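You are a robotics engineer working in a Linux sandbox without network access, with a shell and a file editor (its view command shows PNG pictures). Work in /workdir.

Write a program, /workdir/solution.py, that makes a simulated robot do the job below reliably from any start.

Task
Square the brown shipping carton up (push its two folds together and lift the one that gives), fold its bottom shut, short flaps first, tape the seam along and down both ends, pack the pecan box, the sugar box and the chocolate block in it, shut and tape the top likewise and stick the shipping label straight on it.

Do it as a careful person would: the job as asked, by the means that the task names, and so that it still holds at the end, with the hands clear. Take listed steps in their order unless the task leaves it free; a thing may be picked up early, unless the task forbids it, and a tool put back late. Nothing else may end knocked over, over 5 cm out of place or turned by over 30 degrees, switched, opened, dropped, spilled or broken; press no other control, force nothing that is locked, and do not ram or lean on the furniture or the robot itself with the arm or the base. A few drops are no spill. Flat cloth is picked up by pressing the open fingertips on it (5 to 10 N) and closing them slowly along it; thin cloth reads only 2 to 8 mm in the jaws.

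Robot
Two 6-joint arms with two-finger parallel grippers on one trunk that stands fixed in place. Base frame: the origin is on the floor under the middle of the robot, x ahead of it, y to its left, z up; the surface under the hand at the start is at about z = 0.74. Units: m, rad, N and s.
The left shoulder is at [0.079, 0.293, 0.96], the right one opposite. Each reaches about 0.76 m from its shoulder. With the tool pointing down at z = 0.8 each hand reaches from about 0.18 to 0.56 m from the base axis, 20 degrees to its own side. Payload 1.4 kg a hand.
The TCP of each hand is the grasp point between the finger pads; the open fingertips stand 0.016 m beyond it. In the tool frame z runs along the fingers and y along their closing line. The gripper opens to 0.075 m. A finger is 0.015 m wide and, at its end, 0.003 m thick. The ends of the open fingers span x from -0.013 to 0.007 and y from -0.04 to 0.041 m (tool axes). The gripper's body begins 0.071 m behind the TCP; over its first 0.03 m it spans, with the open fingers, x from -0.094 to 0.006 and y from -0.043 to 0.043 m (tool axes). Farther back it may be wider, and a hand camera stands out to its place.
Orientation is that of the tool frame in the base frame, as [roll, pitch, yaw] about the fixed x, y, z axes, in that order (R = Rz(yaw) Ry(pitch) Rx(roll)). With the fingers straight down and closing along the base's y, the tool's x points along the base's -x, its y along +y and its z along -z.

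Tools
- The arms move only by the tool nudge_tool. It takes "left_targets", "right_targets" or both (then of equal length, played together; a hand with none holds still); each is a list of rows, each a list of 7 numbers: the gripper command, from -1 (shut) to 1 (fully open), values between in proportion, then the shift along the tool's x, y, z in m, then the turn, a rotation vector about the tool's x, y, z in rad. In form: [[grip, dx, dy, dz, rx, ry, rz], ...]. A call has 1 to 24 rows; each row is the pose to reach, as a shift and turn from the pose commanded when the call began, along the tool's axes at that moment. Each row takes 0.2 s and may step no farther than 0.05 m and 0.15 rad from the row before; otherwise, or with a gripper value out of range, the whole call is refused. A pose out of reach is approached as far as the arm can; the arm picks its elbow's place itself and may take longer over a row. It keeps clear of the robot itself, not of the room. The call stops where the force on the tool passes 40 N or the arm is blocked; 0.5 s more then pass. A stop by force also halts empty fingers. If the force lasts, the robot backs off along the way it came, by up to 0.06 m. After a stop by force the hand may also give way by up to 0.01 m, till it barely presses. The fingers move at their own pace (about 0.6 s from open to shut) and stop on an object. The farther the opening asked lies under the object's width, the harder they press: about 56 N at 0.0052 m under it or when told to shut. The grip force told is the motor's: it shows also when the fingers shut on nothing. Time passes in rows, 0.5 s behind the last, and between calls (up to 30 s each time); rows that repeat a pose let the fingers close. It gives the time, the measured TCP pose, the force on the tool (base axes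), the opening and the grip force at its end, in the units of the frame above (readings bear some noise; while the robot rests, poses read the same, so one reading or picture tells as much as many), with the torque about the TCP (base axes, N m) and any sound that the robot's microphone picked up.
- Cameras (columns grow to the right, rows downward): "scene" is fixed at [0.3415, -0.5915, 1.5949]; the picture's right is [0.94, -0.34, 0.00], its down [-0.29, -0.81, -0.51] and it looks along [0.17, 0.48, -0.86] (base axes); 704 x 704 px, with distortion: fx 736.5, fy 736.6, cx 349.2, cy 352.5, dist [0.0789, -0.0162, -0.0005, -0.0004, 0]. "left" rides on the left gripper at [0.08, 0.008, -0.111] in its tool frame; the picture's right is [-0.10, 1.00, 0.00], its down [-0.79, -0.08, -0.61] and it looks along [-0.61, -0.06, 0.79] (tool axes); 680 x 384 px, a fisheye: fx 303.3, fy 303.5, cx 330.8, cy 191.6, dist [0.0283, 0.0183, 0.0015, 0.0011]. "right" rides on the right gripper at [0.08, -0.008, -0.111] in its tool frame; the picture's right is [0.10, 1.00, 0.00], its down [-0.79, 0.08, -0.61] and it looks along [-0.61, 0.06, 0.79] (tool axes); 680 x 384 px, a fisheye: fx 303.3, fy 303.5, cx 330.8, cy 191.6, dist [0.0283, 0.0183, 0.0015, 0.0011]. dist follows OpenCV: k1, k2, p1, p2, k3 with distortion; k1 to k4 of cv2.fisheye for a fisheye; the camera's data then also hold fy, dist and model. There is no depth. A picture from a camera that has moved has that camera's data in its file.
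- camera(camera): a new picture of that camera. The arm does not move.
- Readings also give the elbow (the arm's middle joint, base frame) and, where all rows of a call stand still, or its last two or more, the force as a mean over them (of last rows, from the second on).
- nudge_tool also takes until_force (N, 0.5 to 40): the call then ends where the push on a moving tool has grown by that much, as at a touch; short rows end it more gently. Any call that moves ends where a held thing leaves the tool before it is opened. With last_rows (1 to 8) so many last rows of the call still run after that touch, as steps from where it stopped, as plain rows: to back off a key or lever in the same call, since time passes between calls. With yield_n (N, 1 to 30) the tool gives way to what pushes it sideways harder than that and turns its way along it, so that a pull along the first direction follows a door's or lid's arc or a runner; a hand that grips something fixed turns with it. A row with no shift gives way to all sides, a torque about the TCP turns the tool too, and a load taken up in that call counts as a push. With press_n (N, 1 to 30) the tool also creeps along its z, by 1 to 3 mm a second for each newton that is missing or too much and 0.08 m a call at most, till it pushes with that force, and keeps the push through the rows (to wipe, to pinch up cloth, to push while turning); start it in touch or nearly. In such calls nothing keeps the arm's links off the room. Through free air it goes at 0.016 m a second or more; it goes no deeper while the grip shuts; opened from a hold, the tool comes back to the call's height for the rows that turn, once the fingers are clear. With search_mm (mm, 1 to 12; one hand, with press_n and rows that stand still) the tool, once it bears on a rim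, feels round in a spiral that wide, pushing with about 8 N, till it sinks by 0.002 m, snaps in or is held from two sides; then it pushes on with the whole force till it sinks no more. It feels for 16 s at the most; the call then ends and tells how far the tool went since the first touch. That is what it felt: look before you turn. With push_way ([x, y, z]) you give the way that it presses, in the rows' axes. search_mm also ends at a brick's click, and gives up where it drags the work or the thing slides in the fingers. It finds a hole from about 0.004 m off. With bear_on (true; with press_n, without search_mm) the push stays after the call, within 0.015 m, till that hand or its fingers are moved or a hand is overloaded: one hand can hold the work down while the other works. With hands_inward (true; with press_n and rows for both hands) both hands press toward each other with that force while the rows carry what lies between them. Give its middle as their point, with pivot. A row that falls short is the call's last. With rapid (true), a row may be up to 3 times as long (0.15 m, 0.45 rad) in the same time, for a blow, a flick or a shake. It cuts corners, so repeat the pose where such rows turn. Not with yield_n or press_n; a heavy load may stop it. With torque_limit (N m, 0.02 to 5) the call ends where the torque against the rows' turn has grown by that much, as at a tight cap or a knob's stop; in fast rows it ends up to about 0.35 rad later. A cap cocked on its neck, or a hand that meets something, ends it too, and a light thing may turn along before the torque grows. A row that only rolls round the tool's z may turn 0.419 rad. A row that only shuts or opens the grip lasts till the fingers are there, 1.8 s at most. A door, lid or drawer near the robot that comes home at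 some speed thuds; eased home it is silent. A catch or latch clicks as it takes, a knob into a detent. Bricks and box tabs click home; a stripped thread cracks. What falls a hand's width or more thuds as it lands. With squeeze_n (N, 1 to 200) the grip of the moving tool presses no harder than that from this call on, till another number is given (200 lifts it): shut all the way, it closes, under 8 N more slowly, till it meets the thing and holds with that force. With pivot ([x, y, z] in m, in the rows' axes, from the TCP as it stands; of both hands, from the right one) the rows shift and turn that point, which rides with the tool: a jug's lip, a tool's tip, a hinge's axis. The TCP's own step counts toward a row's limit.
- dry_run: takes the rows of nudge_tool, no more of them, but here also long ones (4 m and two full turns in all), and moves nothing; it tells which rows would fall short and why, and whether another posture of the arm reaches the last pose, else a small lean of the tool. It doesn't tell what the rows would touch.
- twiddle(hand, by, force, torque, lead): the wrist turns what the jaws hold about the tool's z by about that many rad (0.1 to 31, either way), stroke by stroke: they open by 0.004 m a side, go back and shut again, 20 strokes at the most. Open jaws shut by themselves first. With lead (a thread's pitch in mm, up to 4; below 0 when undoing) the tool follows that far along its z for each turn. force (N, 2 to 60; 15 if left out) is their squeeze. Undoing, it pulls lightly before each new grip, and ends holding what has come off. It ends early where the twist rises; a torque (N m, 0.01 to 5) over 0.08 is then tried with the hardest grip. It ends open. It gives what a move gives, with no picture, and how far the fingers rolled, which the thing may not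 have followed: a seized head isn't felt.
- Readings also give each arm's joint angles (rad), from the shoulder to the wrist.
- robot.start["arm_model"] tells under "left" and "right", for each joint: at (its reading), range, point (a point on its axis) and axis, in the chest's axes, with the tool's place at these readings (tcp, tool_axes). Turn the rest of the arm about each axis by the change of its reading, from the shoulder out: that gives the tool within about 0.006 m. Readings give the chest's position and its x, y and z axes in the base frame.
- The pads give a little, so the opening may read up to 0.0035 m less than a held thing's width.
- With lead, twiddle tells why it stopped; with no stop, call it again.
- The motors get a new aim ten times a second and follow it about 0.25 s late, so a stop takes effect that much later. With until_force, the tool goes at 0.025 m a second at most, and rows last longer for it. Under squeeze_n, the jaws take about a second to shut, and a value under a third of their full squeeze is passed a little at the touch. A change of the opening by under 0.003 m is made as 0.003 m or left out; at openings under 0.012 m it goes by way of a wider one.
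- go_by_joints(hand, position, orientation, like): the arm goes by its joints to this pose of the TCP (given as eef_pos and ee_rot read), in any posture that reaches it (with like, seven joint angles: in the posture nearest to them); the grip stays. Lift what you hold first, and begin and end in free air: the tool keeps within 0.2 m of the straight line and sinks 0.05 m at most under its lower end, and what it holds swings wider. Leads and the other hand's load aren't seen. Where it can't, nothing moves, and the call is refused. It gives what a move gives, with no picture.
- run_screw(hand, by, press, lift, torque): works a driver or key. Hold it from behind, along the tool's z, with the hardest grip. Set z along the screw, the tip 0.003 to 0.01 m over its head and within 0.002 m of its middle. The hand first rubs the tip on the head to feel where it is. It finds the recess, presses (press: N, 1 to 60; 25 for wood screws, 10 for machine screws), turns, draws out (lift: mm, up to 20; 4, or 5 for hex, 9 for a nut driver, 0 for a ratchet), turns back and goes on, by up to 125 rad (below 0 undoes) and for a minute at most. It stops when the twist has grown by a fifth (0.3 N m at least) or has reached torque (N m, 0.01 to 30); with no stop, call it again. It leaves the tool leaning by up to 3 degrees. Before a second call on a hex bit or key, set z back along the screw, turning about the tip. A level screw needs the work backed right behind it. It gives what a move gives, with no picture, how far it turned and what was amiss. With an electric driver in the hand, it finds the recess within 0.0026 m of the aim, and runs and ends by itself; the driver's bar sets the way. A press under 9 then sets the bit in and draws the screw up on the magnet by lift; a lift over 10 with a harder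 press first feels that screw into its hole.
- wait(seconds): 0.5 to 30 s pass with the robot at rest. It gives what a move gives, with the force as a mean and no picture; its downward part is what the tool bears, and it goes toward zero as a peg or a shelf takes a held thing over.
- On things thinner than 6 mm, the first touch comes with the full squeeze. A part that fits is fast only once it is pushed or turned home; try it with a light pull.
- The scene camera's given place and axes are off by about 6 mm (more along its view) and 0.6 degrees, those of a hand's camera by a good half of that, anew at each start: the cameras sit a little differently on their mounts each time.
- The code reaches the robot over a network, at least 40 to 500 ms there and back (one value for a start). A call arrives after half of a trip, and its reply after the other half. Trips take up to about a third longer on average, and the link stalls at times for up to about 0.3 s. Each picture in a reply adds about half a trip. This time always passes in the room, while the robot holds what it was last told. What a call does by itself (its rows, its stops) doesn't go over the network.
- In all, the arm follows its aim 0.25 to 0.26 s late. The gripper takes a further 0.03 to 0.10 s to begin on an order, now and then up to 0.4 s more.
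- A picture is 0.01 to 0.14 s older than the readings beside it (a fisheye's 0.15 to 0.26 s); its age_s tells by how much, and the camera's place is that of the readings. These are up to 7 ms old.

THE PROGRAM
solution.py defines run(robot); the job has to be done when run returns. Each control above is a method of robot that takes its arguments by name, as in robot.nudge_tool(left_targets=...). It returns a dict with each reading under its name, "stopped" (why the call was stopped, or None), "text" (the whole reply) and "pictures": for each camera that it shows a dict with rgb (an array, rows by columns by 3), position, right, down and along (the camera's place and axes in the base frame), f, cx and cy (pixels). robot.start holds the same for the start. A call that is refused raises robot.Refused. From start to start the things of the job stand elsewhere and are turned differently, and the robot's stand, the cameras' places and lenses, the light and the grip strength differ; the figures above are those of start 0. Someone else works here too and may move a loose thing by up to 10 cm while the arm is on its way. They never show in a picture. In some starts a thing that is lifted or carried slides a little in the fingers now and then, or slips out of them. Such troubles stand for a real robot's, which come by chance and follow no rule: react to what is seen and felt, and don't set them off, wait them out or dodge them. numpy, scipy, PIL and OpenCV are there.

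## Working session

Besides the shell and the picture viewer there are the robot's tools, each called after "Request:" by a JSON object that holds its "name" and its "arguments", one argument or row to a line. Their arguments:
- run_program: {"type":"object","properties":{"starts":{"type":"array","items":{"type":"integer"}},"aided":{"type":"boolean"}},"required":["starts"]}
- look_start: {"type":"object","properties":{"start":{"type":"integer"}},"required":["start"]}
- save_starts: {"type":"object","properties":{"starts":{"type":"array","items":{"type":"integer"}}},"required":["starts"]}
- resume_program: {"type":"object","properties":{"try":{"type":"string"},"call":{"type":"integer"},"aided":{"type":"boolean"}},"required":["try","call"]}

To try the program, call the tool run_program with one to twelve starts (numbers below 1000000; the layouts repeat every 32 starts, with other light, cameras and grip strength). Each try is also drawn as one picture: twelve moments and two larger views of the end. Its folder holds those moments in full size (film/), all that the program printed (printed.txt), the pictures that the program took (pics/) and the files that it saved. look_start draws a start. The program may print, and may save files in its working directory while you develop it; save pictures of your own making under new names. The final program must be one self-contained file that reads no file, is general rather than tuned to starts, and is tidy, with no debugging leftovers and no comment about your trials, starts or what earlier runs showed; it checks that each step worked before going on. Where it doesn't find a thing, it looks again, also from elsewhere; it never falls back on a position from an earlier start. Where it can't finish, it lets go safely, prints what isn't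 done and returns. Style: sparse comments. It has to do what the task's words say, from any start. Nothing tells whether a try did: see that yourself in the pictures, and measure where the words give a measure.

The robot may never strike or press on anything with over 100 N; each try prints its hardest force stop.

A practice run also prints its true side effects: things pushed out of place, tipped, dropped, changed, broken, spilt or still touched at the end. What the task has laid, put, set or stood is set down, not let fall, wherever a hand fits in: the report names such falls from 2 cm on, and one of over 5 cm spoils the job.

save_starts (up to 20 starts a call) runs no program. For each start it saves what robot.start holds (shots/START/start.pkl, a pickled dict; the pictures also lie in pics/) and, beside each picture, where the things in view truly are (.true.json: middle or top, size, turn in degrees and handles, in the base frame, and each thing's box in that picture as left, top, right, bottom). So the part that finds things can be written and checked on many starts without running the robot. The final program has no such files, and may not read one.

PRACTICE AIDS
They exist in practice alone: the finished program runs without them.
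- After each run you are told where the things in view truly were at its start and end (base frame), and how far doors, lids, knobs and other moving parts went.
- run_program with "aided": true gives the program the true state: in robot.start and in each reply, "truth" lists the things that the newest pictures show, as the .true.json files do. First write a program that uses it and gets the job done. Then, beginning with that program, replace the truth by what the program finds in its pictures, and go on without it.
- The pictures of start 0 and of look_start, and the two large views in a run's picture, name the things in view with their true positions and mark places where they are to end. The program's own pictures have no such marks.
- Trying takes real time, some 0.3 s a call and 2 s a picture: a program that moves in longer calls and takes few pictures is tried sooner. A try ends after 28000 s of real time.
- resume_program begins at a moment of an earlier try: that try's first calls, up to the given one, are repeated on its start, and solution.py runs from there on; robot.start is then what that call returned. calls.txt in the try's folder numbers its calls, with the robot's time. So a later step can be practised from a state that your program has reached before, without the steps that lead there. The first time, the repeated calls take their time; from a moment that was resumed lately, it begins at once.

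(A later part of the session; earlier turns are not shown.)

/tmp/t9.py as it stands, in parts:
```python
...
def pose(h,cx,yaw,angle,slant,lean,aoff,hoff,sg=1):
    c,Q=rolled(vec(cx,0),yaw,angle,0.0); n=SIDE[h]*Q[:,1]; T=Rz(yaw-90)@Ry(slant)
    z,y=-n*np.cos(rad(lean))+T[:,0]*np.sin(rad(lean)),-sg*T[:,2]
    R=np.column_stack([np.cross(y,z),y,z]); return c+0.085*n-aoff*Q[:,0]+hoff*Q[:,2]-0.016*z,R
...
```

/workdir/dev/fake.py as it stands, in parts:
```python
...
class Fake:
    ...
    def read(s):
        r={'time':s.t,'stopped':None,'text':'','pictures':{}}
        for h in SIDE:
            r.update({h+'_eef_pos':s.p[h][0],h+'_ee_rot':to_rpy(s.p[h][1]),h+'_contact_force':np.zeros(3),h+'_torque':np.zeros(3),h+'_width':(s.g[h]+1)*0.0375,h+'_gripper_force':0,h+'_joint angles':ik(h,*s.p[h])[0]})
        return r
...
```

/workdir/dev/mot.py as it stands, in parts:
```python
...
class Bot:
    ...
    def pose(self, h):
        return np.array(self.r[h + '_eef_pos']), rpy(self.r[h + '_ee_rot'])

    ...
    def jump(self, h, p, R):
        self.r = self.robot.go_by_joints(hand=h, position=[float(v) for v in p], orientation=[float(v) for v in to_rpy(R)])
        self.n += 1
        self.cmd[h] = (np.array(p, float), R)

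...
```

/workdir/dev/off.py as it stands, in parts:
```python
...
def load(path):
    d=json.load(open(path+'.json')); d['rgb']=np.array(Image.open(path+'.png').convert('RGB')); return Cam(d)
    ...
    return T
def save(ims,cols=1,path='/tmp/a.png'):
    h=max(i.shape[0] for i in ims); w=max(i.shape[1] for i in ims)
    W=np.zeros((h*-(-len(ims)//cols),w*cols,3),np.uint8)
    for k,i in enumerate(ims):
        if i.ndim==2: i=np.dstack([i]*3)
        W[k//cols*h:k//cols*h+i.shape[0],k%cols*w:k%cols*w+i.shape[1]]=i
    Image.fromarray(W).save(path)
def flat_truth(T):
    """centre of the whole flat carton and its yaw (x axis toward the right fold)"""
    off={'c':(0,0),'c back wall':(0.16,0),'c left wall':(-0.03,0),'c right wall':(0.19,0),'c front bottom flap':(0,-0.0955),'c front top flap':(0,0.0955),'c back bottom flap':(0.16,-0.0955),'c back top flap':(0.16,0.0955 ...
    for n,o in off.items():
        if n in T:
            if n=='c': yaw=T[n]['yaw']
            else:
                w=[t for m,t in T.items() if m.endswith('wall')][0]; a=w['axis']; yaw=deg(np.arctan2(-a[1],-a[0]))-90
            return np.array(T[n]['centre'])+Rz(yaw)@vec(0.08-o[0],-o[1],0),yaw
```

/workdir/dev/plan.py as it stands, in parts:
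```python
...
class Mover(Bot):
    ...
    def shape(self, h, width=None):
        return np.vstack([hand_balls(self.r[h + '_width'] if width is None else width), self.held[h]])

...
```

```bash
mkdir -p /workdir/src; cd /workdir/src; cat > a_kin.py <<'E'
"""Squares a flat carton, tapes its bottom, packs it, tapes its top and labels it."""
import itertools

import cv2
import numpy as np
from scipy.spatial.transform import Rotation

X, Y, Z = np.eye(3)
SIDE = {'left': 1, 'right': -1}
OTHER = {'left': 'right', 'right': 'left'}
TABLE = 0.74
rad, deg, norm = np.radians, np.degrees, np.linalg.norm


class Trouble(Exception):
    """A step that did not work out."""


# ---------------------------------------------------------------- geometry

def vec(*a):
    return np.array(a, float)


def unit(v):
    return np.asarray(v, float) / norm(v)


def sin(degrees):
    return np.sin(rad(degrees))


def cos(degrees):
    return np.cos(rad(degrees))


def wrap(degrees, period=360):
    return (degrees + period / 2) % period - period / 2


def rotv(v):
    return cv2.Rodrigues(np.asarray(v, float))[0]


def logr(R):
    return Rotation.from_matrix(R).as_rotvec()


def Rx(degrees):
    return rotv(X * rad(degrees))


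def Ry(degrees):
    return rotv(Y * rad(degrees))


def Rz(degrees):
    return rotv(Z * rad(degrees))


def cross(a, b):
    return vec(a[1] * b[2] - a[2] * b[1], a[2] * b[0] - a[0] * b[2], a[0] * b[1] - a[1] * b[0])


def frame(z, x):
    z = unit(z)
    x = unit(x - z * (x @ z))
    return np.column_stack([x, cross(z, x), z])


def heading(v):
    return deg(np.arctan2(v[1], v[0]))


def box(centre, size, R=np.eye(3)):
    return np.asarray(centre, float), R, np.asarray(size, float) / 2


def placed(boxes, p, R):
    return [(p + R @ c, R @ A, half) for c, A, half in boxes]


def distance(b, P):
    d = np.abs((P - b[0]) @ b[1]) - b[2]
    return norm(np.maximum(d, 0), axis=-1) + np.minimum(d.max(-1), 0)


def lattice(boxes, step):
    """Points that fill the boxes."""
    out = []
    for c, R, half in boxes:
        ticks = [np.linspace(-h, h, int(2 * h / step) + 2) if h > 0.003 else [0] for h in half]
        out.append(c + np.array(list(itertools.product(*ticks))) @ R.T)
    return np.vstack(out)


def balls(a, b, n, r, r2=None):
    return np.column_stack([np.linspace(a, b, n), np.linspace(r, r2 or r, n)])


def clearance(B, boxes, other=None):
    gap = min((distance(b, B[:, :3]) - B[:, 3]).min() for b in boxes)
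    if other is not None:
        gap = min(gap, (norm(B[:, None, :3] - other[:, :3], axis=-1) - B[:, None, 3] - other[:, 3]).min())
    return gap


# ---------------------------------------------------------------- the arms

DOWN = frame(-Z, -X)
TIP = vec(0, 0, 0.016)
LOW = vec(-2.583, -1.536, 0.035, -1.536, 0.035, -2.059)
HIGH = vec(3.019, 2.059, 3.054, 1.536, 3.107, 2.059)
STIFFNESS = vec(80, 80, 80, 10, 10, 10)
TRUNK = [box([0, 0, 0.8], [0.1, 0.1, 1.6]), box([0.055, 0, 0.872], [0.21, 0.9, 0.044]),
         *(box([0.06, y, 0.95], [0.11, 0.11, 0.12]) for y in (-0.3, 0.3))]


def ik(h, p, R):
    """Joint angles for a tool pose, and the least distance to a joint limit (below 0: out of reach)."""
    s, z = SIDE[h], R[:, 2]
    w = p - 0.1663 * z - 0.044 * R[:, 0] - vec(0.06, 0.3 * s, 0.96)
    az = np.arctan2(w[1], w[0])
    e, n = vec(np.cos(az), np.sin(az), 0), vec(-np.sin(az), np.cos(az), 0)
    pitch = np.arctan2(z @ e, z[2]) % (2 * np.pi)
    a, b = w @ e - 0.02 - 0.074 * np.sin(pitch), w[2] - 0.074 * np.cos(pitch)
    l1, l2 = 0.264, np.hypot(0.06, 0.245)
    c = (a * a + b * b - l1 * l1 - l2 * l2) / (2 * l1 * l2)
    bend = np.arccos(np.clip(c, -1, 1))
    q2 = np.arctan2(a, b) - np.arctan2(l2 * np.sin(bend), l1 + l2 * np.cos(bend))
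    q3 = bend + np.arctan2(0.06, 0.245)
    x0 = np.cos(pitch) * e - np.sin(pitch) * Z
    q6 = -s * np.arctan2(R[:, 0] @ cross(z, x0), R[:, 0] @ x0)
    q = vec(-s * az, q2, q3, pitch - q2 - q3, np.arccos(np.clip(-s * (z @ n), -1, 1)), q6)
    return q, min((q - LOW).min(), (HIGH - q).min(), (bend if c < 1 else 3 * (1 - c)) - 0.15)


def links(h, q):
    """Shoulder, elbow, fourth joint and wrist."""
    e = vec(np.cos(q[0]), -SIDE[h] * np.sin(q[0]), 0)
    upper, fore, across, last = (np.sin(t) * e + np.cos(t) * Z
                                 for t in (q[1], q[1] + q[2], q[1] + q[2] + np.pi / 2, q[1] + q[2] + q[3]))
    shoulder = vec(0.06, 0.3 * SIDE[h], 0.96) + 0.02 * e
    elbow = shoulder + 0.264 * upper
    fourth = elbow + 0.245 * fore - 0.06 * across
    return shoulder, elbow, fourth, fourth + 0.074 * last


def fk(h, q):
    s = SIDE[h]
    R = rotv(Z * -s * q[0]) @ rotv(Y * q[1:4].sum()) @ rotv(X * s * (np.pi / 2 - q[4])) @ rotv(Z * -s * q[5])
    return links(h, q)[3] + 0.1663 * R[:, 2] + 0.044 * R[:, 0], R


def axes(h, q):
    """A point on each joint's axis, and its direction."""
    s = SIDE[h]
    shoulder, elbow, fourth, wrist = links(h, q)
    A = rotv(Z * -s * q[0])
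    B = A @ rotv(Y * q[1:4].sum())
    z = B @ rotv(X * s * (np.pi / 2 - q[4])) @ Z
    return (np.array([vec(0.06, 0.3 * s, 0.96), shoulder, elbow, fourth, wrist, wrist]),
            np.array([-s * Z, A @ Y, A @ Y, A @ Y, -s * B @ X, -s * z]))


def torques(h, q, point, force):
    P, A = axes(h, q)
    return (A * np.cross(point - P, force)).sum(1)


def loaded(h, p, R, *loads):
    """The pose to command so that the soft arm rests at (p, R) while it exerts these (point, force) loads."""
    q = ik(h, p, R)[0]
    return fk(h, q + sum(torques(h, q, point, force) for point, force in loads) / STIFFNESS)


def touch(h, point, R, force=np.zeros(3), at=TIP):
    """The command that brings the tool's point `at` to `point`, pushing with `force`."""
    return loaded(h, point - R @ at, R, (point, force))


def back(pose, by):
    return pose[0] - by * pose[1][:, 2], pose[1]


def hand_balls(width):
    """The gripper with its camera as balls (x, y, z, radius) in the tool frame."""
    parts = [balls([-0.044, 0, -0.11], [-0.044, 0, -0.15], 3, 0.03), balls([0, 0, -0.118], [0.08, 0, -0.115], 6, 0.01, 0.019)]
    for s, (x0, x1) in itertools.product((-1, 1), ((0.002, -0.005), (-0.004, -0.044), (-0.008, -0.083))):
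        parts.append(balls([x0, s * (width / 2 + 0.002), 0.012], [x1, s * (width / 2 + 0.012), -0.052], 7, 0.005, 0.013))
    parts += [balls([-0.081, y, -0.086], [-0.007, y, -0.086], 5, 0.017) for y in (-0.029, 0, 0.029)]
    return np.vstack(parts)


def arm_balls(h, q, hand):
    p, R = fk(h, q)
    shoulder, elbow, fourth, wrist = links(h, q)
    motor = unit(cross(rotv(Z * -SIDE[h] * q[0]) @ Y, wrist - fourth))
    return np.vstack([np.column_stack([p + hand[:, :3] @ R.T, hand[:, 3]]),
                      balls(shoulder, elbow, 5, 0.05), balls(elbow, fourth, 8, 0.05, 0.04), balls(fourth, wrist, 2, 0.04),
                      balls(wrist - 0.03 * motor, wrist - 0.065 * motor, 2, 0.037)])


E
cat > b_see.py <<'E'
# ---------------------------------------------------------------- cameras

JOINT_DOUBT = rad(vec(1, 1, 1, 2.5, 2.5, 2.5))
MOUNT_DOUBT = vec(0.003, 0.003, 0.003, 0.007, 0.007, 0.007)
SCENE_DOUBT = vec(0.008, 0.008, 0.01, 0.012, 0.012, 0.012)
SHOT_DOUBT = vec(0.001, 0.001, 0.001, 0.004, 0.004, 0.004)


class Rig:
    """What the readings are off by: each arm's joints and camera mount, and the scene camera's place."""
    PART = {'left': slice(0, 12), 'right': slice(12, 24), 'scene': slice(24, 30)}
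    DOUBT = np.r_[JOINT_DOUBT, MOUNT_DOUBT, JOINT_DOUBT, MOUNT_DOUBT, SCENE_DOUBT]

    def __init__(self):
        self.error = np.zeros(30)
        self.grey = {}

    def joints(self, h):
        return self.error[self.PART[h]][:6]


class View:
    """One picture, with the robot's posture when it was taken."""

    def __init__(self, name, picture, read, hands, rig):
        self.name, self.read, self.hands, self.rig = name, read, hands, rig
        u, _, v = np.linalg.svd(np.column_stack([picture['right'], picture['down'], picture['along']]))
        self.told = vec(*picture['position']), u @ v
        self.f, self.c = vec(picture['f'], picture.get('fy', picture['f'])), vec(picture['cx'], picture['cy'])
        self.k, self.fisheye = vec(*picture.get('dist', [0] * 5)), picture.get('model') == 'fisheye'
        self.rgb = cv2.GaussianBlur(np.asarray(picture['rgb'])[..., :3].astype(np.float32), (0, 0), 0.8)
        self.size = vec(self.rgb.shape[1], self.rgb.shape[0])
        self.maps = {}
        self.place()

    def place(self, slip=np.zeros(6)):
        """Sets the camera's pose, and how it shifts and turns with each of the rig's errors."""
        error, (p, R), self.chain = self.rig.error[Rig.PART[self.name]], self.told, np.eye(6)
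        self.q = {h: ik(h, *self.read[h])[0] + self.rig.joints(h) for h in SIDE}
        if self.name in SIDE:
            (p0, R0), (p1, R1) = self.read[self.name], fk(self.name, self.q[self.name])
            p, R = p1 + R1 @ R0.T @ (p - p0), R1 @ R0.T @ R
            P, A = axes(self.name, self.q[self.name])
            self.chain = np.hstack([np.vstack([np.cross(A, p - P).T, A.T]), np.kron(np.eye(2), R1)])
        twist = self.chain[:, -6:] @ error[-6:] + slip
        self.p, self.R = p + twist[:3], rotv(twist[3:]) @ R

    def project(self, P):
        q, k = (P - self.p) @ self.R, self.k
        if self.fisheye:
            r = np.maximum(np.hypot(q[..., 0], q[..., 1]), 1e-9)
            t = np.minimum(np.arctan2(r, q[..., 2]), 1.5)
            return q[..., :2] * (t * np.polyval([*k[3::-1], 1], t * t) / r)[..., None] * self.f + self.c
        x, y = np.moveaxis(np.clip(q[..., :2] / np.maximum(q[..., 2:], 1e-3), -1.2, 1.2), -1, 0)
        r2 = x * x + y * y
        g = 1 + r2 * (k[0] + r2 * (k[1] + r2 * k[4]))
        return np.stack([x * g + 2 * k[2] * x * y + k[3] * (r2 + 2 * x * x),
                         y * g + k[2] * (r2 + 2 * y * y) + 2 * k[3] * x * y], -1) * self.f + self.c

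    def inside(self, uv, rim=3):
        within = ((uv > rim) & (uv < self.size - 1 - rim)).all(-1)
        return within & (norm(uv - self.c, axis=-1) < 1.1 * self.f[0] - rim)

    def robot(self):
        B = np.vstack([arm_balls(h, self.q[h], self.hands[h]) for h in SIDE])
        return B[norm(B[:, :3] - self.p, axis=1) > B[:, 3] + 0.04]

    def hidden(self, P, boxes=(), margin=0.006):
        """Which points the robot or one of the boxes hides."""
        B = self.robot()
        to, far = B[:, :3] - self.p, norm(P - self.p, axis=-1)
        along = np.clip((P - self.p) / far[:, None] @ to.T, 0, far[:, None])
        miss = (to * to).sum(1) - 2 * along * ((P - self.p) / far[:, None] @ to.T) + along * along
        grown = [(c, R, half + margin) for c, R, half in [*boxes, *TRUNK]]
        return (miss < (B[:, 3] + margin) ** 2).any(1) | (struck(self.p, P, grown) < 1)

    def map(self, colour):
        """How much each pixel is of this colour, from 0 to 1."""
        if colour not in self.maps:
            rgb = self.rgb / self.rig.grey.get(self.name, np.ones(3, np.float32)) + 3
            total = rgb.sum(-1)
            r, g, b = np.moveaxis(rgb / total[..., None], -1, 0)
            self.maps[colour] = COLOURS[colour](r - b, r - g, total / 3).astype(np.float32)
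        return self.maps[colour]

    def sample(self, colour, uv):
        flat = uv.reshape(-1, 2).astype(np.float32)
        pad = np.vstack([flat, np.zeros((-len(flat) % 1024, 2), np.float32)]).reshape(-1, 1024, 2)
        return cv2.remap(self.map(colour), pad, None, cv2.INTER_LINEAR).ravel()[:len(flat)].reshape(uv.shape[:-1])


def ramp(x, low, high):
    return np.clip((x - low) / (high - low), 0, 1)


COLOURS = {
    'card': lambda warm, red, light: ramp(warm, 0.01, 0.15),
}


def struck(eye, P, boxes):
    """Where the rays from the eye through the points first meet a box, as a share of the way to the point."""
    first = np.full(len(P), np.inf)
    for c, R, half in boxes:
        o, d = (eye - c) @ R, (P - eye) @ R + 1e-12
        a, b = (-half - o) / d, (half - o) / d
        enter, leave = np.minimum(a, b).max(1), np.maximum(a, b).min(1)
        first = np.where((enter < leave) & (enter > 0), np.minimum(first, enter), first)
    return first


# ---------------------------------------------------------------- fitting shapes to pictures

def edge_marks(boxes, step):
    """Places along the boxes' edges: (box, point in its half sizes, axis of the edge)."""
    marks = []
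    for i, (_, _, half) in enumerate(boxes):
        for axis, signs in itertools.product(range(3), itertools.product((-1, 1), repeat=2)):
            n = int(round(2 * half[axis] / step))
            marks += [(i, np.insert(vec(*signs), axis, (2 * j + 1) / n - 1), axis) for j in range(n)]
    return [np.array(column) for column in zip(*marks)]


def marked(boxes, marks):
    c, R, half = (np.array(column)[marks[0]] for column in zip(*boxes))
    return c + np.einsum('nij,nj->ni', R, half * marks[1]), R[np.arange(len(R)), :, marks[2]]


def outline(view, boxes, marks, cover):
    """The marks that lie on the visible outline, with their pixels and outward normals."""
    P, along = marked(boxes, marks)
    keep = np.flatnonzero(view.inside(view.project(P), 6))
    P, side = P[keep], np.cross(along[keep], P[keep] - view.p) / view.f[0]
    hit = np.array([np.isfinite(struck(view.p, P + t * side, boxes)) for t in (-4, -1.5, -0.3, 0.3, 1.5, 4)])
    sign = (hit[1] & ~hit[3:].any(0)) * 1 - (hit[4] & ~hit[:3].any(0))
    good = (sign != 0) & (norm(side, axis=1) * view.f[0] > 0.2 * norm(P - view.p, axis=1))
    good[good] = ~view.hidden(P[good], cover)
    keep, P, side = keep[good], P[good], side[good] * sign[good, None]
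    uv = view.project(P)
    normal = (view.project(P + 1e-4 * along[keep]) - uv) @ [[0, 1], [-1, 0]]
    normal *= np.sign((normal * (view.project(P + side) - uv)).sum(1, keepdims=True)) / norm(normal, axis=1, keepdims=True)
    return keep, uv, normal


def find_edges(view, colour, uv, normal, reach):
    """How far out along each normal the colour ends; NaN where it doesn't."""
    t = np.arange(-reach - 4, reach + 5)
    line = uv[:, None] + t[:, None] * normal[:, None]
    profile = np.where(view.inside(line, 1), view.sample(colour, line), np.nan)
    drop = np.lib.stride_tricks.sliding_window_view(profile, 7, axis=1) @ vec(0.2, 0.4, 0.4, 0, -0.4, -0.4, -0.2)
    drop, t, rows = np.nan_to_num(drop), t[3:-3], np.arange(len(uv))
    i = 1 + np.argmax((drop * (1 - 0.5 * (t / (reach + 1)) ** 2))[:, 1:-1], axis=1)
    a, b, c = drop[rows, i - 1], drop[rows, i], drop[rows, i + 1]
    return np.where(b > 0.25, t[i] + np.clip((a - c) / (2 * np.minimum(a - 2 * b + c, -1e-6)), -1, 1), np.nan)


def fit(views, shape, guess, doubt, cover=(), reach=(14, 8, 4, 3), step=0.012, rig=None):
    """Moves shape(values), a dict of boxes by colour, onto its outline in the views; with rig, corrects that too.

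    Returns the values, the share of the outline that was found where it should be, and the length looked at.
    """
    n, values, slips = len(guess), np.array(guess, float), np.zeros((len(views), 6))
    marks = {colour: edge_marks(boxes, step) for colour, boxes in shape(values).items()}
    prior = 1 / np.r_[doubt, Rig.DOUBT if rig else [], np.tile(SHOT_DOUBT, len(views))] ** 2
    for far in reach:
        parts, rows, misses = shape(values), [], []
        tried = [shape(values + 1e-3 * d) for d in np.diag(doubt)]
        for colour, boxes in parts.items():
            P = marked(boxes, marks[colour])[0]
            dP = np.stack([(marked(t[colour], marks[colour])[0] - P) / (1e-3 * d) for t, d in zip(tried, doubt)], -1)
            for i, view in enumerate(views):
                keep, uv, normal = outline(view, boxes, marks[colour], cover)
                if not len(keep):
                    continue
                G = np.column_stack([((view.project(P[keep] + 1e-5 * e) - uv) * normal).sum(1) / 1e-5 for e in np.eye(3)])
                twist = -np.hstack([G, np.cross(P[keep] - view.p, G)])
                J = np.zeros((len(keep), len(prior)))
                J[:, :n] = np.einsum('ni,nij->nj', G, dP[keep])
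                J[:, len(prior) - 6 * (len(views) - i):][:, :6] = twist
                if rig:
                    J[:, n:][:, Rig.PART[view.name]] = twist @ view.chain
                rows.append(J)
                misses.append(find_edges(view, colour, uv, normal, far))
        if not rows:
            return values, 0.0, 0.0
        J, miss = np.vstack(rows), np.concatenate(misses)
        found = np.isfinite(miss)
        J, miss, move = J[found], miss[found], np.zeros(len(prior))
        now = np.r_[values - guess, rig.error if rig else [], slips.ravel()]
        for scale in np.geomspace(far, max(1, far / 5), 4):
            w = 1 / (4 + far) / (1 + ((miss - J @ move) / scale) ** 2) ** 2
            move = np.linalg.solve(J.T * w @ J + np.diag(prior), J.T * w @ miss - prior * now)
        values = values + move[:n]
        slips += move[-slips.size:].reshape(slips.shape)
        if rig:
            rig.error += move[n:n + 30]
        for view, slip in zip(views, slips):
            view.place(slip)
    fit.slips = slips  # DEV
    for view in views:
        view.place()
    return values, (np.abs(miss - J @ move) < 2).sum() / len(found), step * len(found)


def search(views, parts, centre, spread, cover=(), tries=1500):
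    """The (x, y, yaw) about centre at which the parts, a dict of boxes by colour, best lie on their colours."""
    rng = np.random.default_rng(0)
    clouds = {}
    for colour, boxes in parts.items():
        P = lattice([(c, R, half * 0.92) for c, R, half in boxes], max(half.max() for _, _, half in boxes) / 5)
        clouds[colour] = P[rng.permutation(len(P))[:160]]
    clear = []
    for view in views:
        mask = np.ones(view.rgb.shape[:2], np.uint8)
        B = view.robot()
        B = B[(B[:, :3] - view.p) @ view.R[:, 2] > 0.02]
        for (u, v), r in zip(view.project(B[:, :3]), view.f[0] * (B[:, 3] + 0.004) / norm(B[:, :3] - view.p, axis=1)):
            cv2.circle(mask, (int(u), int(v)), int(r), 0, -1)
        clear.append(mask)

    def score(poses):
        c, s, total = cos(poses[:, 2:]), sin(poses[:, 2:]), 0
        for colour, P in clouds.items():
            W = np.stack([poses[:, :1] + c * P[:, 0] - s * P[:, 1], poses[:, 1:2] + s * P[:, 0] + c * P[:, 1], 0 * c + P[:, 2]], -1)
            for view, mask in zip(views, clear):
                uv = view.project(W)
                u, v = np.moveaxis(np.clip(uv, 0, view.size - 1).astype(int), -1, 0)
                total = total + (view.inside(uv) * mask[v, u] * (view.map(colour)[v, u] - 0.35)).mean(1)
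        return total / len(clouds)

    poses = vec(*centre) + rng.uniform(-1, 1, (tries, 3)) * spread
    shake = np.minimum(spread, vec(0.02, 0.02, 25))
    for _ in range(7):
        scores = score(poses)
        best = poses[np.argsort(-scores)[:20]]
        poses = np.vstack([best, np.repeat(best, 12, 0) + rng.normal(size=(240, 3)) * shake])
        poses, shake = np.clip(poses, centre - vec(*spread), centre + vec(*spread)), shake * 0.65
    return best[0], scores.max()


E
cat > c_things.py <<'E'
# ---------------------------------------------------------------- the things

LENGTH, WIDTH, HEIGHT, FLAP, CARD = 0.22, 0.16, 0.111, 0.08, 0.0035


def flat_carton():
    """The flat carton about its middle: y runs from the right fold to the left one."""
    plates = []
    for y, z, wide, rise in ((0.08, 0.002, LENGTH, 0), (0.11, 0.008, WIDTH, -2), (-0.11, 0.005, WIDTH, -2), (-0.08, 0.011, LENGTH, 0)):
        plates.append(box([0, y, TABLE + z], [HEIGHT + 2 * FLAP - 2 * CARD * (wide == WIDTH), wide, CARD], Rx(rise)))
    return plates


def on_table(parts):
    """The shape of rigid parts that stand at (x, y, yaw)."""
    return lambda v: {colour: placed(boxes, vec(v[0], v[1], 0), Rz(v[2])) for colour, boxes in parts.items()}


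E
cat > ../dev/lib.py <<'E'
import glob,pickle,json,time,sys
from PIL import Image
for f in sorted(glob.glob('/workdir/src/[a-x]_*.py')): exec(compile(open(f).read(),f,'exec'))
np.set_printoptions(precision=4, suppress=True, linewidth=200)
def rpy(r): return Rotation.from_euler('xyz', r).as_matrix()
def dataset(start,run='064'):
    data,st,T=pickle.load(open(f'/workdir/runs/{run}_start{start}/data.pkl','rb')); rig=Rig()
    return [View(c,p,{h:(vec(*r[h+'_eef_pos']),rpy(r[h+'_ee_rot'])) for h in SIDE},{h:hand_balls(r[h+'_width']) for h in SIDE},rig) for c,p,r in data],rig,T
def flat_true(T):
    w=T['c back wall']; yaw=heading(-vec(*w['axis'])); return vec(*(vec(*w['centre'])+Rz(yaw)@vec(0,0.08,0))[:2],yaw)
def draw(view,parts,cover=(),reach=6,gamma=0.8,im=None):
    im=np.clip(255*(view.rgb/255)**gamma,0,255).astype(np.uint8).copy() if im is None else im
    for colour,boxes in parts.items():
        keep,uv,n=outline(view,boxes,edge_marks(boxes,0.008),cover)
        if not len(keep): continue
        m=find_edges(view,colour,uv,n,reach)
        for p,x in zip(uv,m): cv2.circle(im,tuple((p*4).round().astype(int).tolist()),5,(0,255,0) if abs(x)<2 else (255,0,255),-1,shift=2)
    return im
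def save(ims,cols=1,w=None,path='/tmp/a.png'):
    if w: ims=[cv2.resize(i,(w,int(w*i.shape[0]/i.shape[1])),interpolation=cv2.INTER_AREA) for i in ims]
    rows=[ims[i:i+cols] for i in range(0,len(ims),cols)]; w=max(i.shape[1] for i in ims)
    W=np.zeros((sum(max(i.shape[0] for i in r) for r in rows),w*cols,3),np.uint8); y=0
    for r in rows:
        for k,i in enumerate(r): W[y:y+i.shape[0],k*w:k*w+i.shape[1]]=i if i.ndim==3 else i[...,None]
        y+=max(i.shape[0] for i in r)
    Image.fromarray(W).save(path)
E
cat > /tmp/t.py <<'E'
exec(open('/workdir/dev/lib.py').read())
parts={'card':flat_carton()}
for s in (4,6,13,19,21,30):
    V,rig,T=dataset(s); t0=time.time()
    for name in Rig.PART:
        v=[v for v in V if v.name==name][0]; px=v.rgb[::4,::4].reshape(-1,3); px=px[(px.sum(1)>120)&(px.max(1)<240)]; ch=px/px.mean(1,keepdims=True)
        g=np.median(ch,0)
        for _ in range(3): g=np.median(ch[norm(ch-g,axis=1)<0.1],0)
        rig.grey[name]=g.astype(np.float32)
    use=[V[0]]+V[1:7]+V[10:16]
    g,sc=search([V[0],V[1],V[10]],parts,vec(0.45,0,0),vec(0.2,0.2,60))
    val,q,L=fit(use,on_table(parts),g,vec(0.05,0.05,10),reach=(40,30,20,12,6,4,3),rig=rig)
    tr=flat_true(T)
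    print(s,'coarse',(g-tr).round(3),'fit',(val-tr).round(4),'q %.2f %.1fs'%(q,time.time()-t0),'dq',deg(rig.joints('left')).round(1),deg(rig.joints('right')).round(1))
    print('    slips mm',(np.abs(fit.slips[:,:3]).max(0)*1e3).round(1),'deg',deg(np.abs(fit.slips[:,3:]).max(0)).round(2), 'grey',[x.round(2) for x in rig.grey.values()])
    for v in V: v.place()
    print('    low',[(fit([v],on_table(parts),tr,vec(0.02,0.02,4))[0]-tr).round(4).tolist() for v in V[7:10]+V[16:19]])
    if s==13: save([draw(v,on_table(parts)(val)) for v in V[1:10]],3,500)
E
python3 /tmp/t.py
```

```text
4 coarse [ 0.001 -0.006  4.592] fit [-0.0062  0.0062 -0.3442] q 0.88 0.6s dq [ 0.5  0.5  0.4  0.3  2.9 -3.8] [-0.2  0.1  0.5  0.6 -0.7  1. ]
    slips mm [0.4 0.3 0.4] deg [0.1  0.12 0.12] grey [array([1.05, 1.  , 0.95], dtype=float32), array([1.04, 0.99, 0.97], dtype=float32), array([1.06, 1.  , 0.93], dtype=float32)]
    low [[-0.0073, 0.0096, -0.9713], [-0.0056, 0.0072, -0.7465], [-0.0025, 0.0031, 0.2487], [-0.0029, 0.0026, -0.9014], [-0.0065, 0.0053, 0.1847], [-0.0031, 0.0099, -1.0981]]
6 coarse [0.008 0.008 1.994] fit [-0.0028 -0.0028 -0.526 ] q 0.85 0.6s dq [ 0.2 -0.1  0.7 -1.  -0.2  1.6] [-1.1  0.7  0.4  1.5 -0.4 -1.7]
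    slips mm [0.6 0.8 0.3] deg [0.19 0.15 0.15] grey [array([1.03, 0.99, 0.98], dtype=float32), array([1.03, 0.99, 0.99], dtype=float32), array([1.07, 0.98, 0.95], dtype=float32)]
    low [[-0.0, -0.0006, -0.3027], [-0.0024, -0.003, -0.8671], [-0.0019, -0.0045, -0.4591], [-0.0015, -0.0097, -0.8815], [-0.0023, 0.004, -0.3005], [0.0026, -0.0067, 0.098]]
13 coarse [-0.001  0.015  0.983] fit [-0.0027  0.0034  0.5272] q 0.90 0.6s dq [-0.4  0.3  0.5 -0.1  0.5 -2.5] [ 0.9  0.3  0.3 -0.7  1.7  1.9]
    slips mm [0.5 0.4 0.4] deg [0.12 0.16 0.14] grey [array([1.02, 0.99, 0.99], dtype=float32), array([1.05, 0.99, 0.96], dtype=float32), array([1.03, 1.  , 0.98], dtype=float32)]
    low [[-0.0035, 0.01, 0.8946], [-0.0027, 0.0018, -0.0969], [-0.0002, 0.0069, 0.6841], [-0.0011, 0.0013, 0.7114], [-0.0013, 0.004, 0.6662], [-0.0043, 0.0015, -0.0858]]
19 coarse [0.019 0.004 0.782] fit [-0.0156 -0.0054 -0.1463] q 0.89 0.6s dq [ 0.3  0.1  1.1  1.5 -0.6  1.3] [-1.6  0.6  0.7  4.5  0.4  1.2]
    slips mm [0.4 0.2 0.5] deg [0.11 0.1  0.09] grey [array([1.01, 0.98, 1.01], dtype=float32), array([1.01, 0.99, 1.01], dtype=float32), array([1.04, 0.98, 0.98], dtype=float32)]
    low [[-0.0116, -0.0024, 0.4192], [-0.0128, -0.0122, 0.1118], [-0.0136, -0.007, -0.0434], [-0.0203, -0.0101, 0.362], [-0.0156, -0.006, 0.0132], [-0.0086, -0.0095, 0.8289]]
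21 coarse [0.004 0.016 0.59 ] fit [-0.0104  0.0034  0.8014] q 0.90 0.6s dq [-1.1  0.5  0.5  3.  -0.6 -0.9] [ 1.3 -0.3  1.1  0.6  1.7 -3.1]
    slips mm [0.4 0.3 0.4] deg [0.09 0.13 0.13] grey [array([1.01, 0.98, 1.  ], dtype=float32), array([1.  , 0.99, 1.01], dtype=float32), array([1.  , 0.99, 1.01], dtype=float32)]
    low [[-0.0077, 0.008, 1.2046], [-0.0092, 0.004, 0.348], [-0.0061, 0.0054, 1.2689], [-0.0064, 0.0019, 0.7941], [-0.0105, 0.0035, 0.8413], [-0.0078, 0.0043, -0.1422]]
30 coarse [-0.011 -0.006 -0.191] fit [-0.0016  0.0006  1.2874] q 0.89 0.9s dq [-1.3  0.1  0.3  1.2 -0.8  2.8] [ 0.  -0.2  0.9 -1.6  0.   0.4]
    slips mm [0.5 0.6 0.3] deg [0.13 0.16 0.12] grey [array([0.98, 0.98, 1.03], dtype=float32), array([1.02, 0.97, 1.01], dtype=float32), array([1.  , 0.97, 1.03], dtype=float32)]
    low [[-0.0004, 0.0071, 1.648], [-0.0022, -0.0014, 0.6953], [0.0029, 0.0038, 1.6893], [-0.002, -0.0011, 1.4703], [0.0022, 0.0024, 1.5329], [-0.0014, -0.0071, 1.023]]
```

View /tmp/a.png

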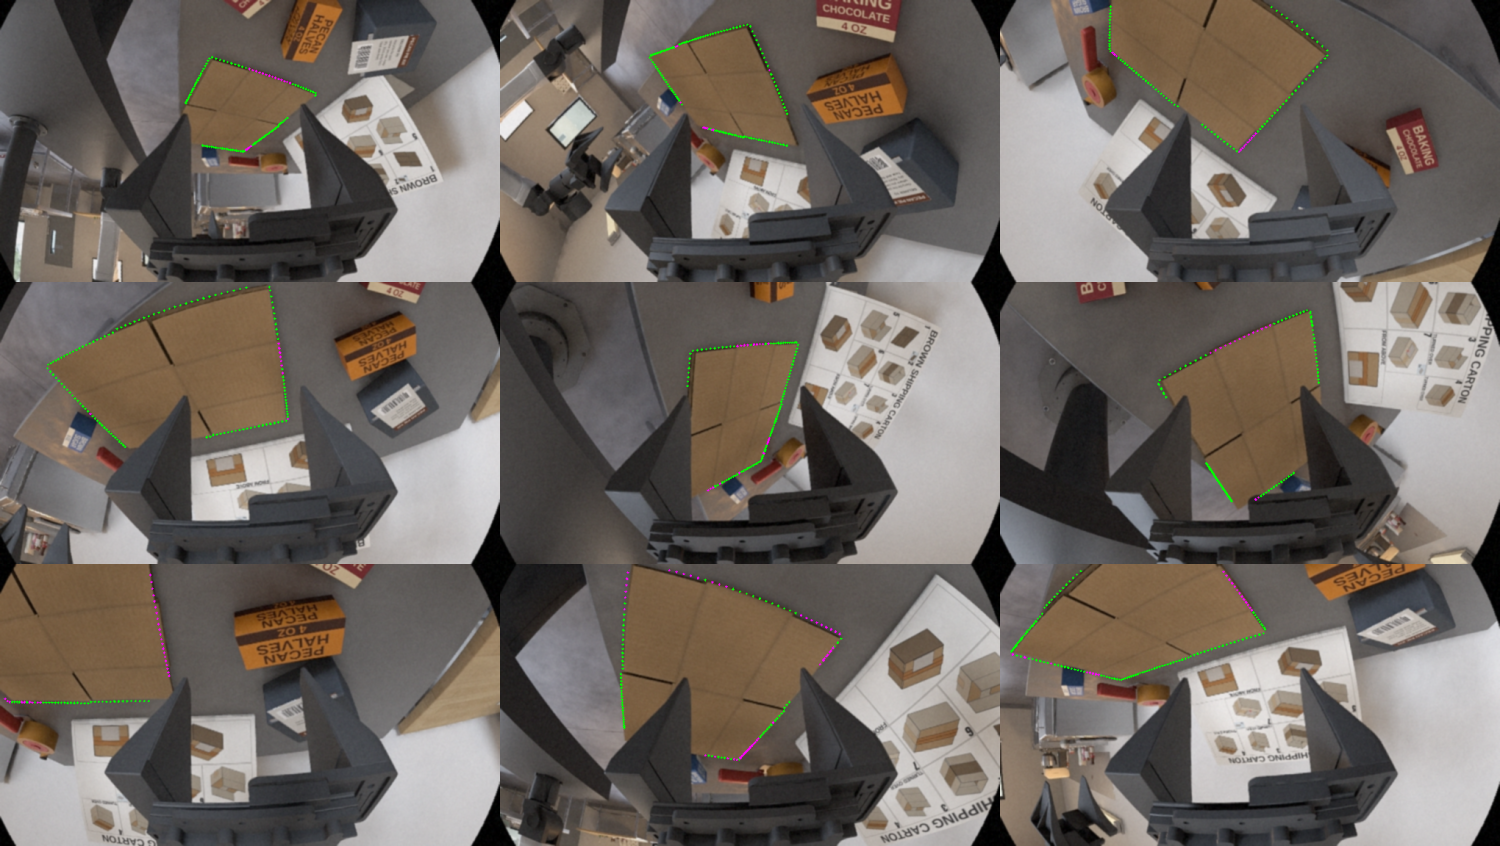

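```bash
cd /workdir; ls; ls src dev; wc -l src/* dev/*.py; cat src/a_kin.py
```

```text
dev
pics
runs
shots
solution.py
src
start0
dev:
aid.py
box.py
cam.py
e1.py
e10.py
e11.py
e12.py
e13.py
e14.py
e15.py
e16.py
e17.py
e18.py
e19.py
e2.py
e20.py
e21.py
e22.py
e23.py
e24.py
e25.py
e26.py
e27.py
e28.py
e3.py
e4.py
e5.py
e6.py
e7.py
e8.py
e9.py
fake.py
gz.py
kin.py
lib.py
lib0.py
mk.py
mont.py
mot.py
off.py
pk.py
plan.py
tp.py

src:
a_kin.py
b_see.py
c_things.py
   203 src/a_kin.py
   240 src/b_see.py
    18 src/c_things.py
    70 dev/aid.py
   160 dev/box.py
    51 dev/cam.py
    27 dev/e1.py
    50 dev/e10.py
    42 dev/e11.py
    36 dev/e12.py
    19 dev/e13.py
    47 dev/e14.py
    50 dev/e15.py
    57 dev/e16.py
    13 dev/e17.py
    22 dev/e18.py
    14 dev/e19.py
    19 dev/e2.py
    22 dev/e20.py
    17 dev/e21.py
    20 dev/e22.py
    23 dev/e23.py
    17 dev/e24.py
    54 dev/e25.py
    31 dev/e26.py
    84 dev/e27.py
    13 dev/e28.py
    35 dev/e3.py
    15 dev/e4.py
    38 dev/e5.py
    37 dev/e6.py
    59 dev/e7.py
     3 dev/e8.py
    26 dev/e9.py
    36 dev/fake.py
     9 dev/gz.py
    80 dev/kin.py
    26 dev/lib.py
    16 dev/lib0.py
     8 dev/mk.py
    22 dev/mont.py
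   105 dev/mot.py
    28 dev/off.py
    19 dev/pk.py
   102 dev/plan.py
    33 dev/tp.py
  2116 total
"""Squares a flat carton, tapes its bottom, packs it, tapes its top and labels it."""
import itertools

import cv2
import numpy as np
from scipy.spatial.transform import Rotation

X, Y, Z = np.eye(3)
SIDE = {'left': 1, 'right': -1}
OTHER = {'left': 'right', 'right': 'left'}
TABLE = 0.74
rad, deg, norm = np.radians, np.degrees, np.linalg.norm


class Trouble(Exception):
    """A step that did not work out."""


# ---------------------------------------------------------------- geometry

def vec(*a):
    return np.array(a, float)


def unit(v):
    return np.asarray(v, float) / norm(v)


def sin(degrees):
    return np.sin(rad(degrees))


def cos(degrees):
    return np.cos(rad(degrees))


def wrap(degrees, period=360):
    return (degrees + period / 2) % period - period / 2


def rotv(v):
    return cv2.Rodrigues(np.asarray(v, float))[0]


def logr(R):
    return Rotation.from_matrix(R).as_rotvec()


def Rx(degrees):
    return rotv(X * rad(degrees))


def Ry(degrees):
    return rotv(Y * rad(degrees))


def Rz(degrees):
    return rotv(Z * rad(degrees))


def cross(a, b):
    return vec(a[1] * b[2] - a[2] * b[1], a[2] * b[0] - a[0] * b[2], a[0] * b[1] - a[1] * b[0])


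def frame(z, x):
    z = unit(z)
    x = unit(x - z * (x @ z))
    return np.column_stack([x, cross(z, x), z])


def heading(v):
    return deg(np.arctan2(v[1], v[0]))


def box(centre, size, R=np.eye(3)):
    return np.asarray(centre, float), R, np.asarray(size, float) / 2


def placed(boxes, p, R):
    return [(p + R @ c, R @ A, half) for c, A, half in boxes]


def distance(b, P):
    d = np.abs((P - b[0]) @ b[1]) - b[2]
    return norm(np.maximum(d, 0), axis=-1) + np.minimum(d.max(-1), 0)


def lattice(boxes, step):
    """Points that fill the boxes."""
    out = []
    for c, R, half in boxes:
        ticks = [np.linspace(-h, h, int(2 * h / step) + 2) if h > 0.003 else [0] for h in half]
        out.append(c + np.array(list(itertools.product(*ticks))) @ R.T)
    return np.vstack(out)


def balls(a, b, n, r, r2=None):
    return np.column_stack([np.linspace(a, b, n), np.linspace(r, r2 or r, n)])


def clearance(B, boxes, other=None):
    gap = min((distance(b, B[:, :3]) - B[:, 3]).min() for b in boxes)
    if other is not None:
        gap = min(gap, (norm(B[:, None, :3] - other[:, :3], axis=-1) - B[:, None, 3] - other[:, 3]).min())
    return gap


# ---------------------------------------------------------------- the arms

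DOWN = frame(-Z, -X)
TIP = vec(0, 0, 0.016)
LOW = vec(-2.583, -1.536, 0.035, -1.536, 0.035, -2.059)
HIGH = vec(3.019, 2.059, 3.054, 1.536, 3.107, 2.059)
STIFFNESS = vec(80, 80, 80, 10, 10, 10)
TRUNK = [box([0, 0, 0.8], [0.1, 0.1, 1.6]), box([0.055, 0, 0.872], [0.21, 0.9, 0.044]),
         *(box([0.06, y, 0.95], [0.11, 0.11, 0.12]) for y in (-0.3, 0.3))]


def ik(h, p, R):
    """Joint angles for a tool pose, and the least distance to a joint limit (below 0: out of reach)."""
    s, z = SIDE[h], R[:, 2]
    w = p - 0.1663 * z - 0.044 * R[:, 0] - vec(0.06, 0.3 * s, 0.96)
    az = np.arctan2(w[1], w[0])
    e, n = vec(np.cos(az), np.sin(az), 0), vec(-np.sin(az), np.cos(az), 0)
    pitch = np.arctan2(z @ e, z[2]) % (2 * np.pi)
    a, b = w @ e - 0.02 - 0.074 * np.sin(pitch), w[2] - 0.074 * np.cos(pitch)
    l1, l2 = 0.264, np.hypot(0.06, 0.245)
    c = (a * a + b * b - l1 * l1 - l2 * l2) / (2 * l1 * l2)
    bend = np.arccos(np.clip(c, -1, 1))
    q2 = np.arctan2(a, b) - np.arctan2(l2 * np.sin(bend), l1 + l2 * np.cos(bend))
    q3 = bend + np.arctan2(0.06, 0.245)
    x0 = np.cos(pitch) * e - np.sin(pitch) * Z
    q6 = -s * np.arctan2(R[:, 0] @ cross(z, x0), R[:, 0] @ x0)
    q = vec(-s * az, q2, q3, pitch - q2 - q3, np.arccos(np.clip(-s * (z @ n), -1, 1)), q6)
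    return q, min((q - LOW).min(), (HIGH - q).min(), (bend if c < 1 else 3 * (1 - c)) - 0.15)


def links(h, q):
    """Shoulder, elbow, fourth joint and wrist."""
    e = vec(np.cos(q[0]), -SIDE[h] * np.sin(q[0]), 0)
    upper, fore, across, last = (np.sin(t) * e + np.cos(t) * Z
                                 for t in (q[1], q[1] + q[2], q[1] + q[2] + np.pi / 2, q[1] + q[2] + q[3]))
    shoulder = vec(0.06, 0.3 * SIDE[h], 0.96) + 0.02 * e
    elbow = shoulder + 0.264 * upper
    fourth = elbow + 0.245 * fore - 0.06 * across
    return shoulder, elbow, fourth, fourth + 0.074 * last


def fk(h, q):
    s = SIDE[h]
    R = rotv(Z * -s * q[0]) @ rotv(Y * q[1:4].sum()) @ rotv(X * s * (np.pi / 2 - q[4])) @ rotv(Z * -s * q[5])
    return links(h, q)[3] + 0.1663 * R[:, 2] + 0.044 * R[:, 0], R


def axes(h, q):
    """A point on each joint's axis, and its direction."""
    s = SIDE[h]
    shoulder, elbow, fourth, wrist = links(h, q)
    A = rotv(Z * -s * q[0])
    B = A @ rotv(Y * q[1:4].sum())
    z = B @ rotv(X * s * (np.pi / 2 - q[4])) @ Z
    return (np.array([vec(0.06, 0.3 * s, 0.96), shoulder, elbow, fourth, wrist, wrist]),
            np.array([-s * Z, A @ Y, A @ Y, A @ Y, -s * B @ X, -s * z]))


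def torques(h, q, point, force):
    P, A = axes(h, q)
    return (A * np.cross(point - P, force)).sum(1)


def loaded(h, p, R, *loads):
    """The pose to command so that the soft arm rests at (p, R) while it exerts these (point, force) loads."""
    q = ik(h, p, R)[0]
    return fk(h, q + sum(torques(h, q, point, force) for point, force in loads) / STIFFNESS)


def touch(h, point, R, force=np.zeros(3), at=TIP):
    """The command that brings the tool's point `at` to `point`, pushing with `force`."""
    return loaded(h, point - R @ at, R, (point, force))


def back(pose, by):
    return pose[0] - by * pose[1][:, 2], pose[1]


def hand_balls(width):
    """The gripper with its camera as balls (x, y, z, radius) in the tool frame."""
    parts = [balls([-0.044, 0, -0.11], [-0.044, 0, -0.15], 3, 0.03), balls([0, 0, -0.118], [0.08, 0, -0.115], 6, 0.01, 0.019)]
    for s, (x0, x1) in itertools.product((-1, 1), ((0.002, -0.005), (-0.004, -0.044), (-0.008, -0.083))):
        parts.append(balls([x0, s * (width / 2 + 0.002), 0.012], [x1, s * (width / 2 + 0.012), -0.052], 7, 0.005, 0.013))
    parts += [balls([-0.081, y, -0.086], [-0.007, y, -0.086], 5, 0.017) for y in (-0.029, 0, 0.029)]
    return np.vstack(parts)


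def arm_balls(h, q, hand):
    p, R = fk(h, q)
    shoulder, elbow, fourth, wrist = links(h, q)
    motor = unit(cross(rotv(Z * -SIDE[h] * q[0]) @ Y, wrist - fourth))
    return np.vstack([np.column_stack([p + hand[:, :3] @ R.T, hand[:, 3]]),
                      balls(shoulder, elbow, 5, 0.05), balls(elbow, fourth, 8, 0.05, 0.04), balls(fourth, wrist, 2, 0.04),
                      balls(wrist - 0.03 * motor, wrist - 0.065 * motor, 2, 0.037)])
```

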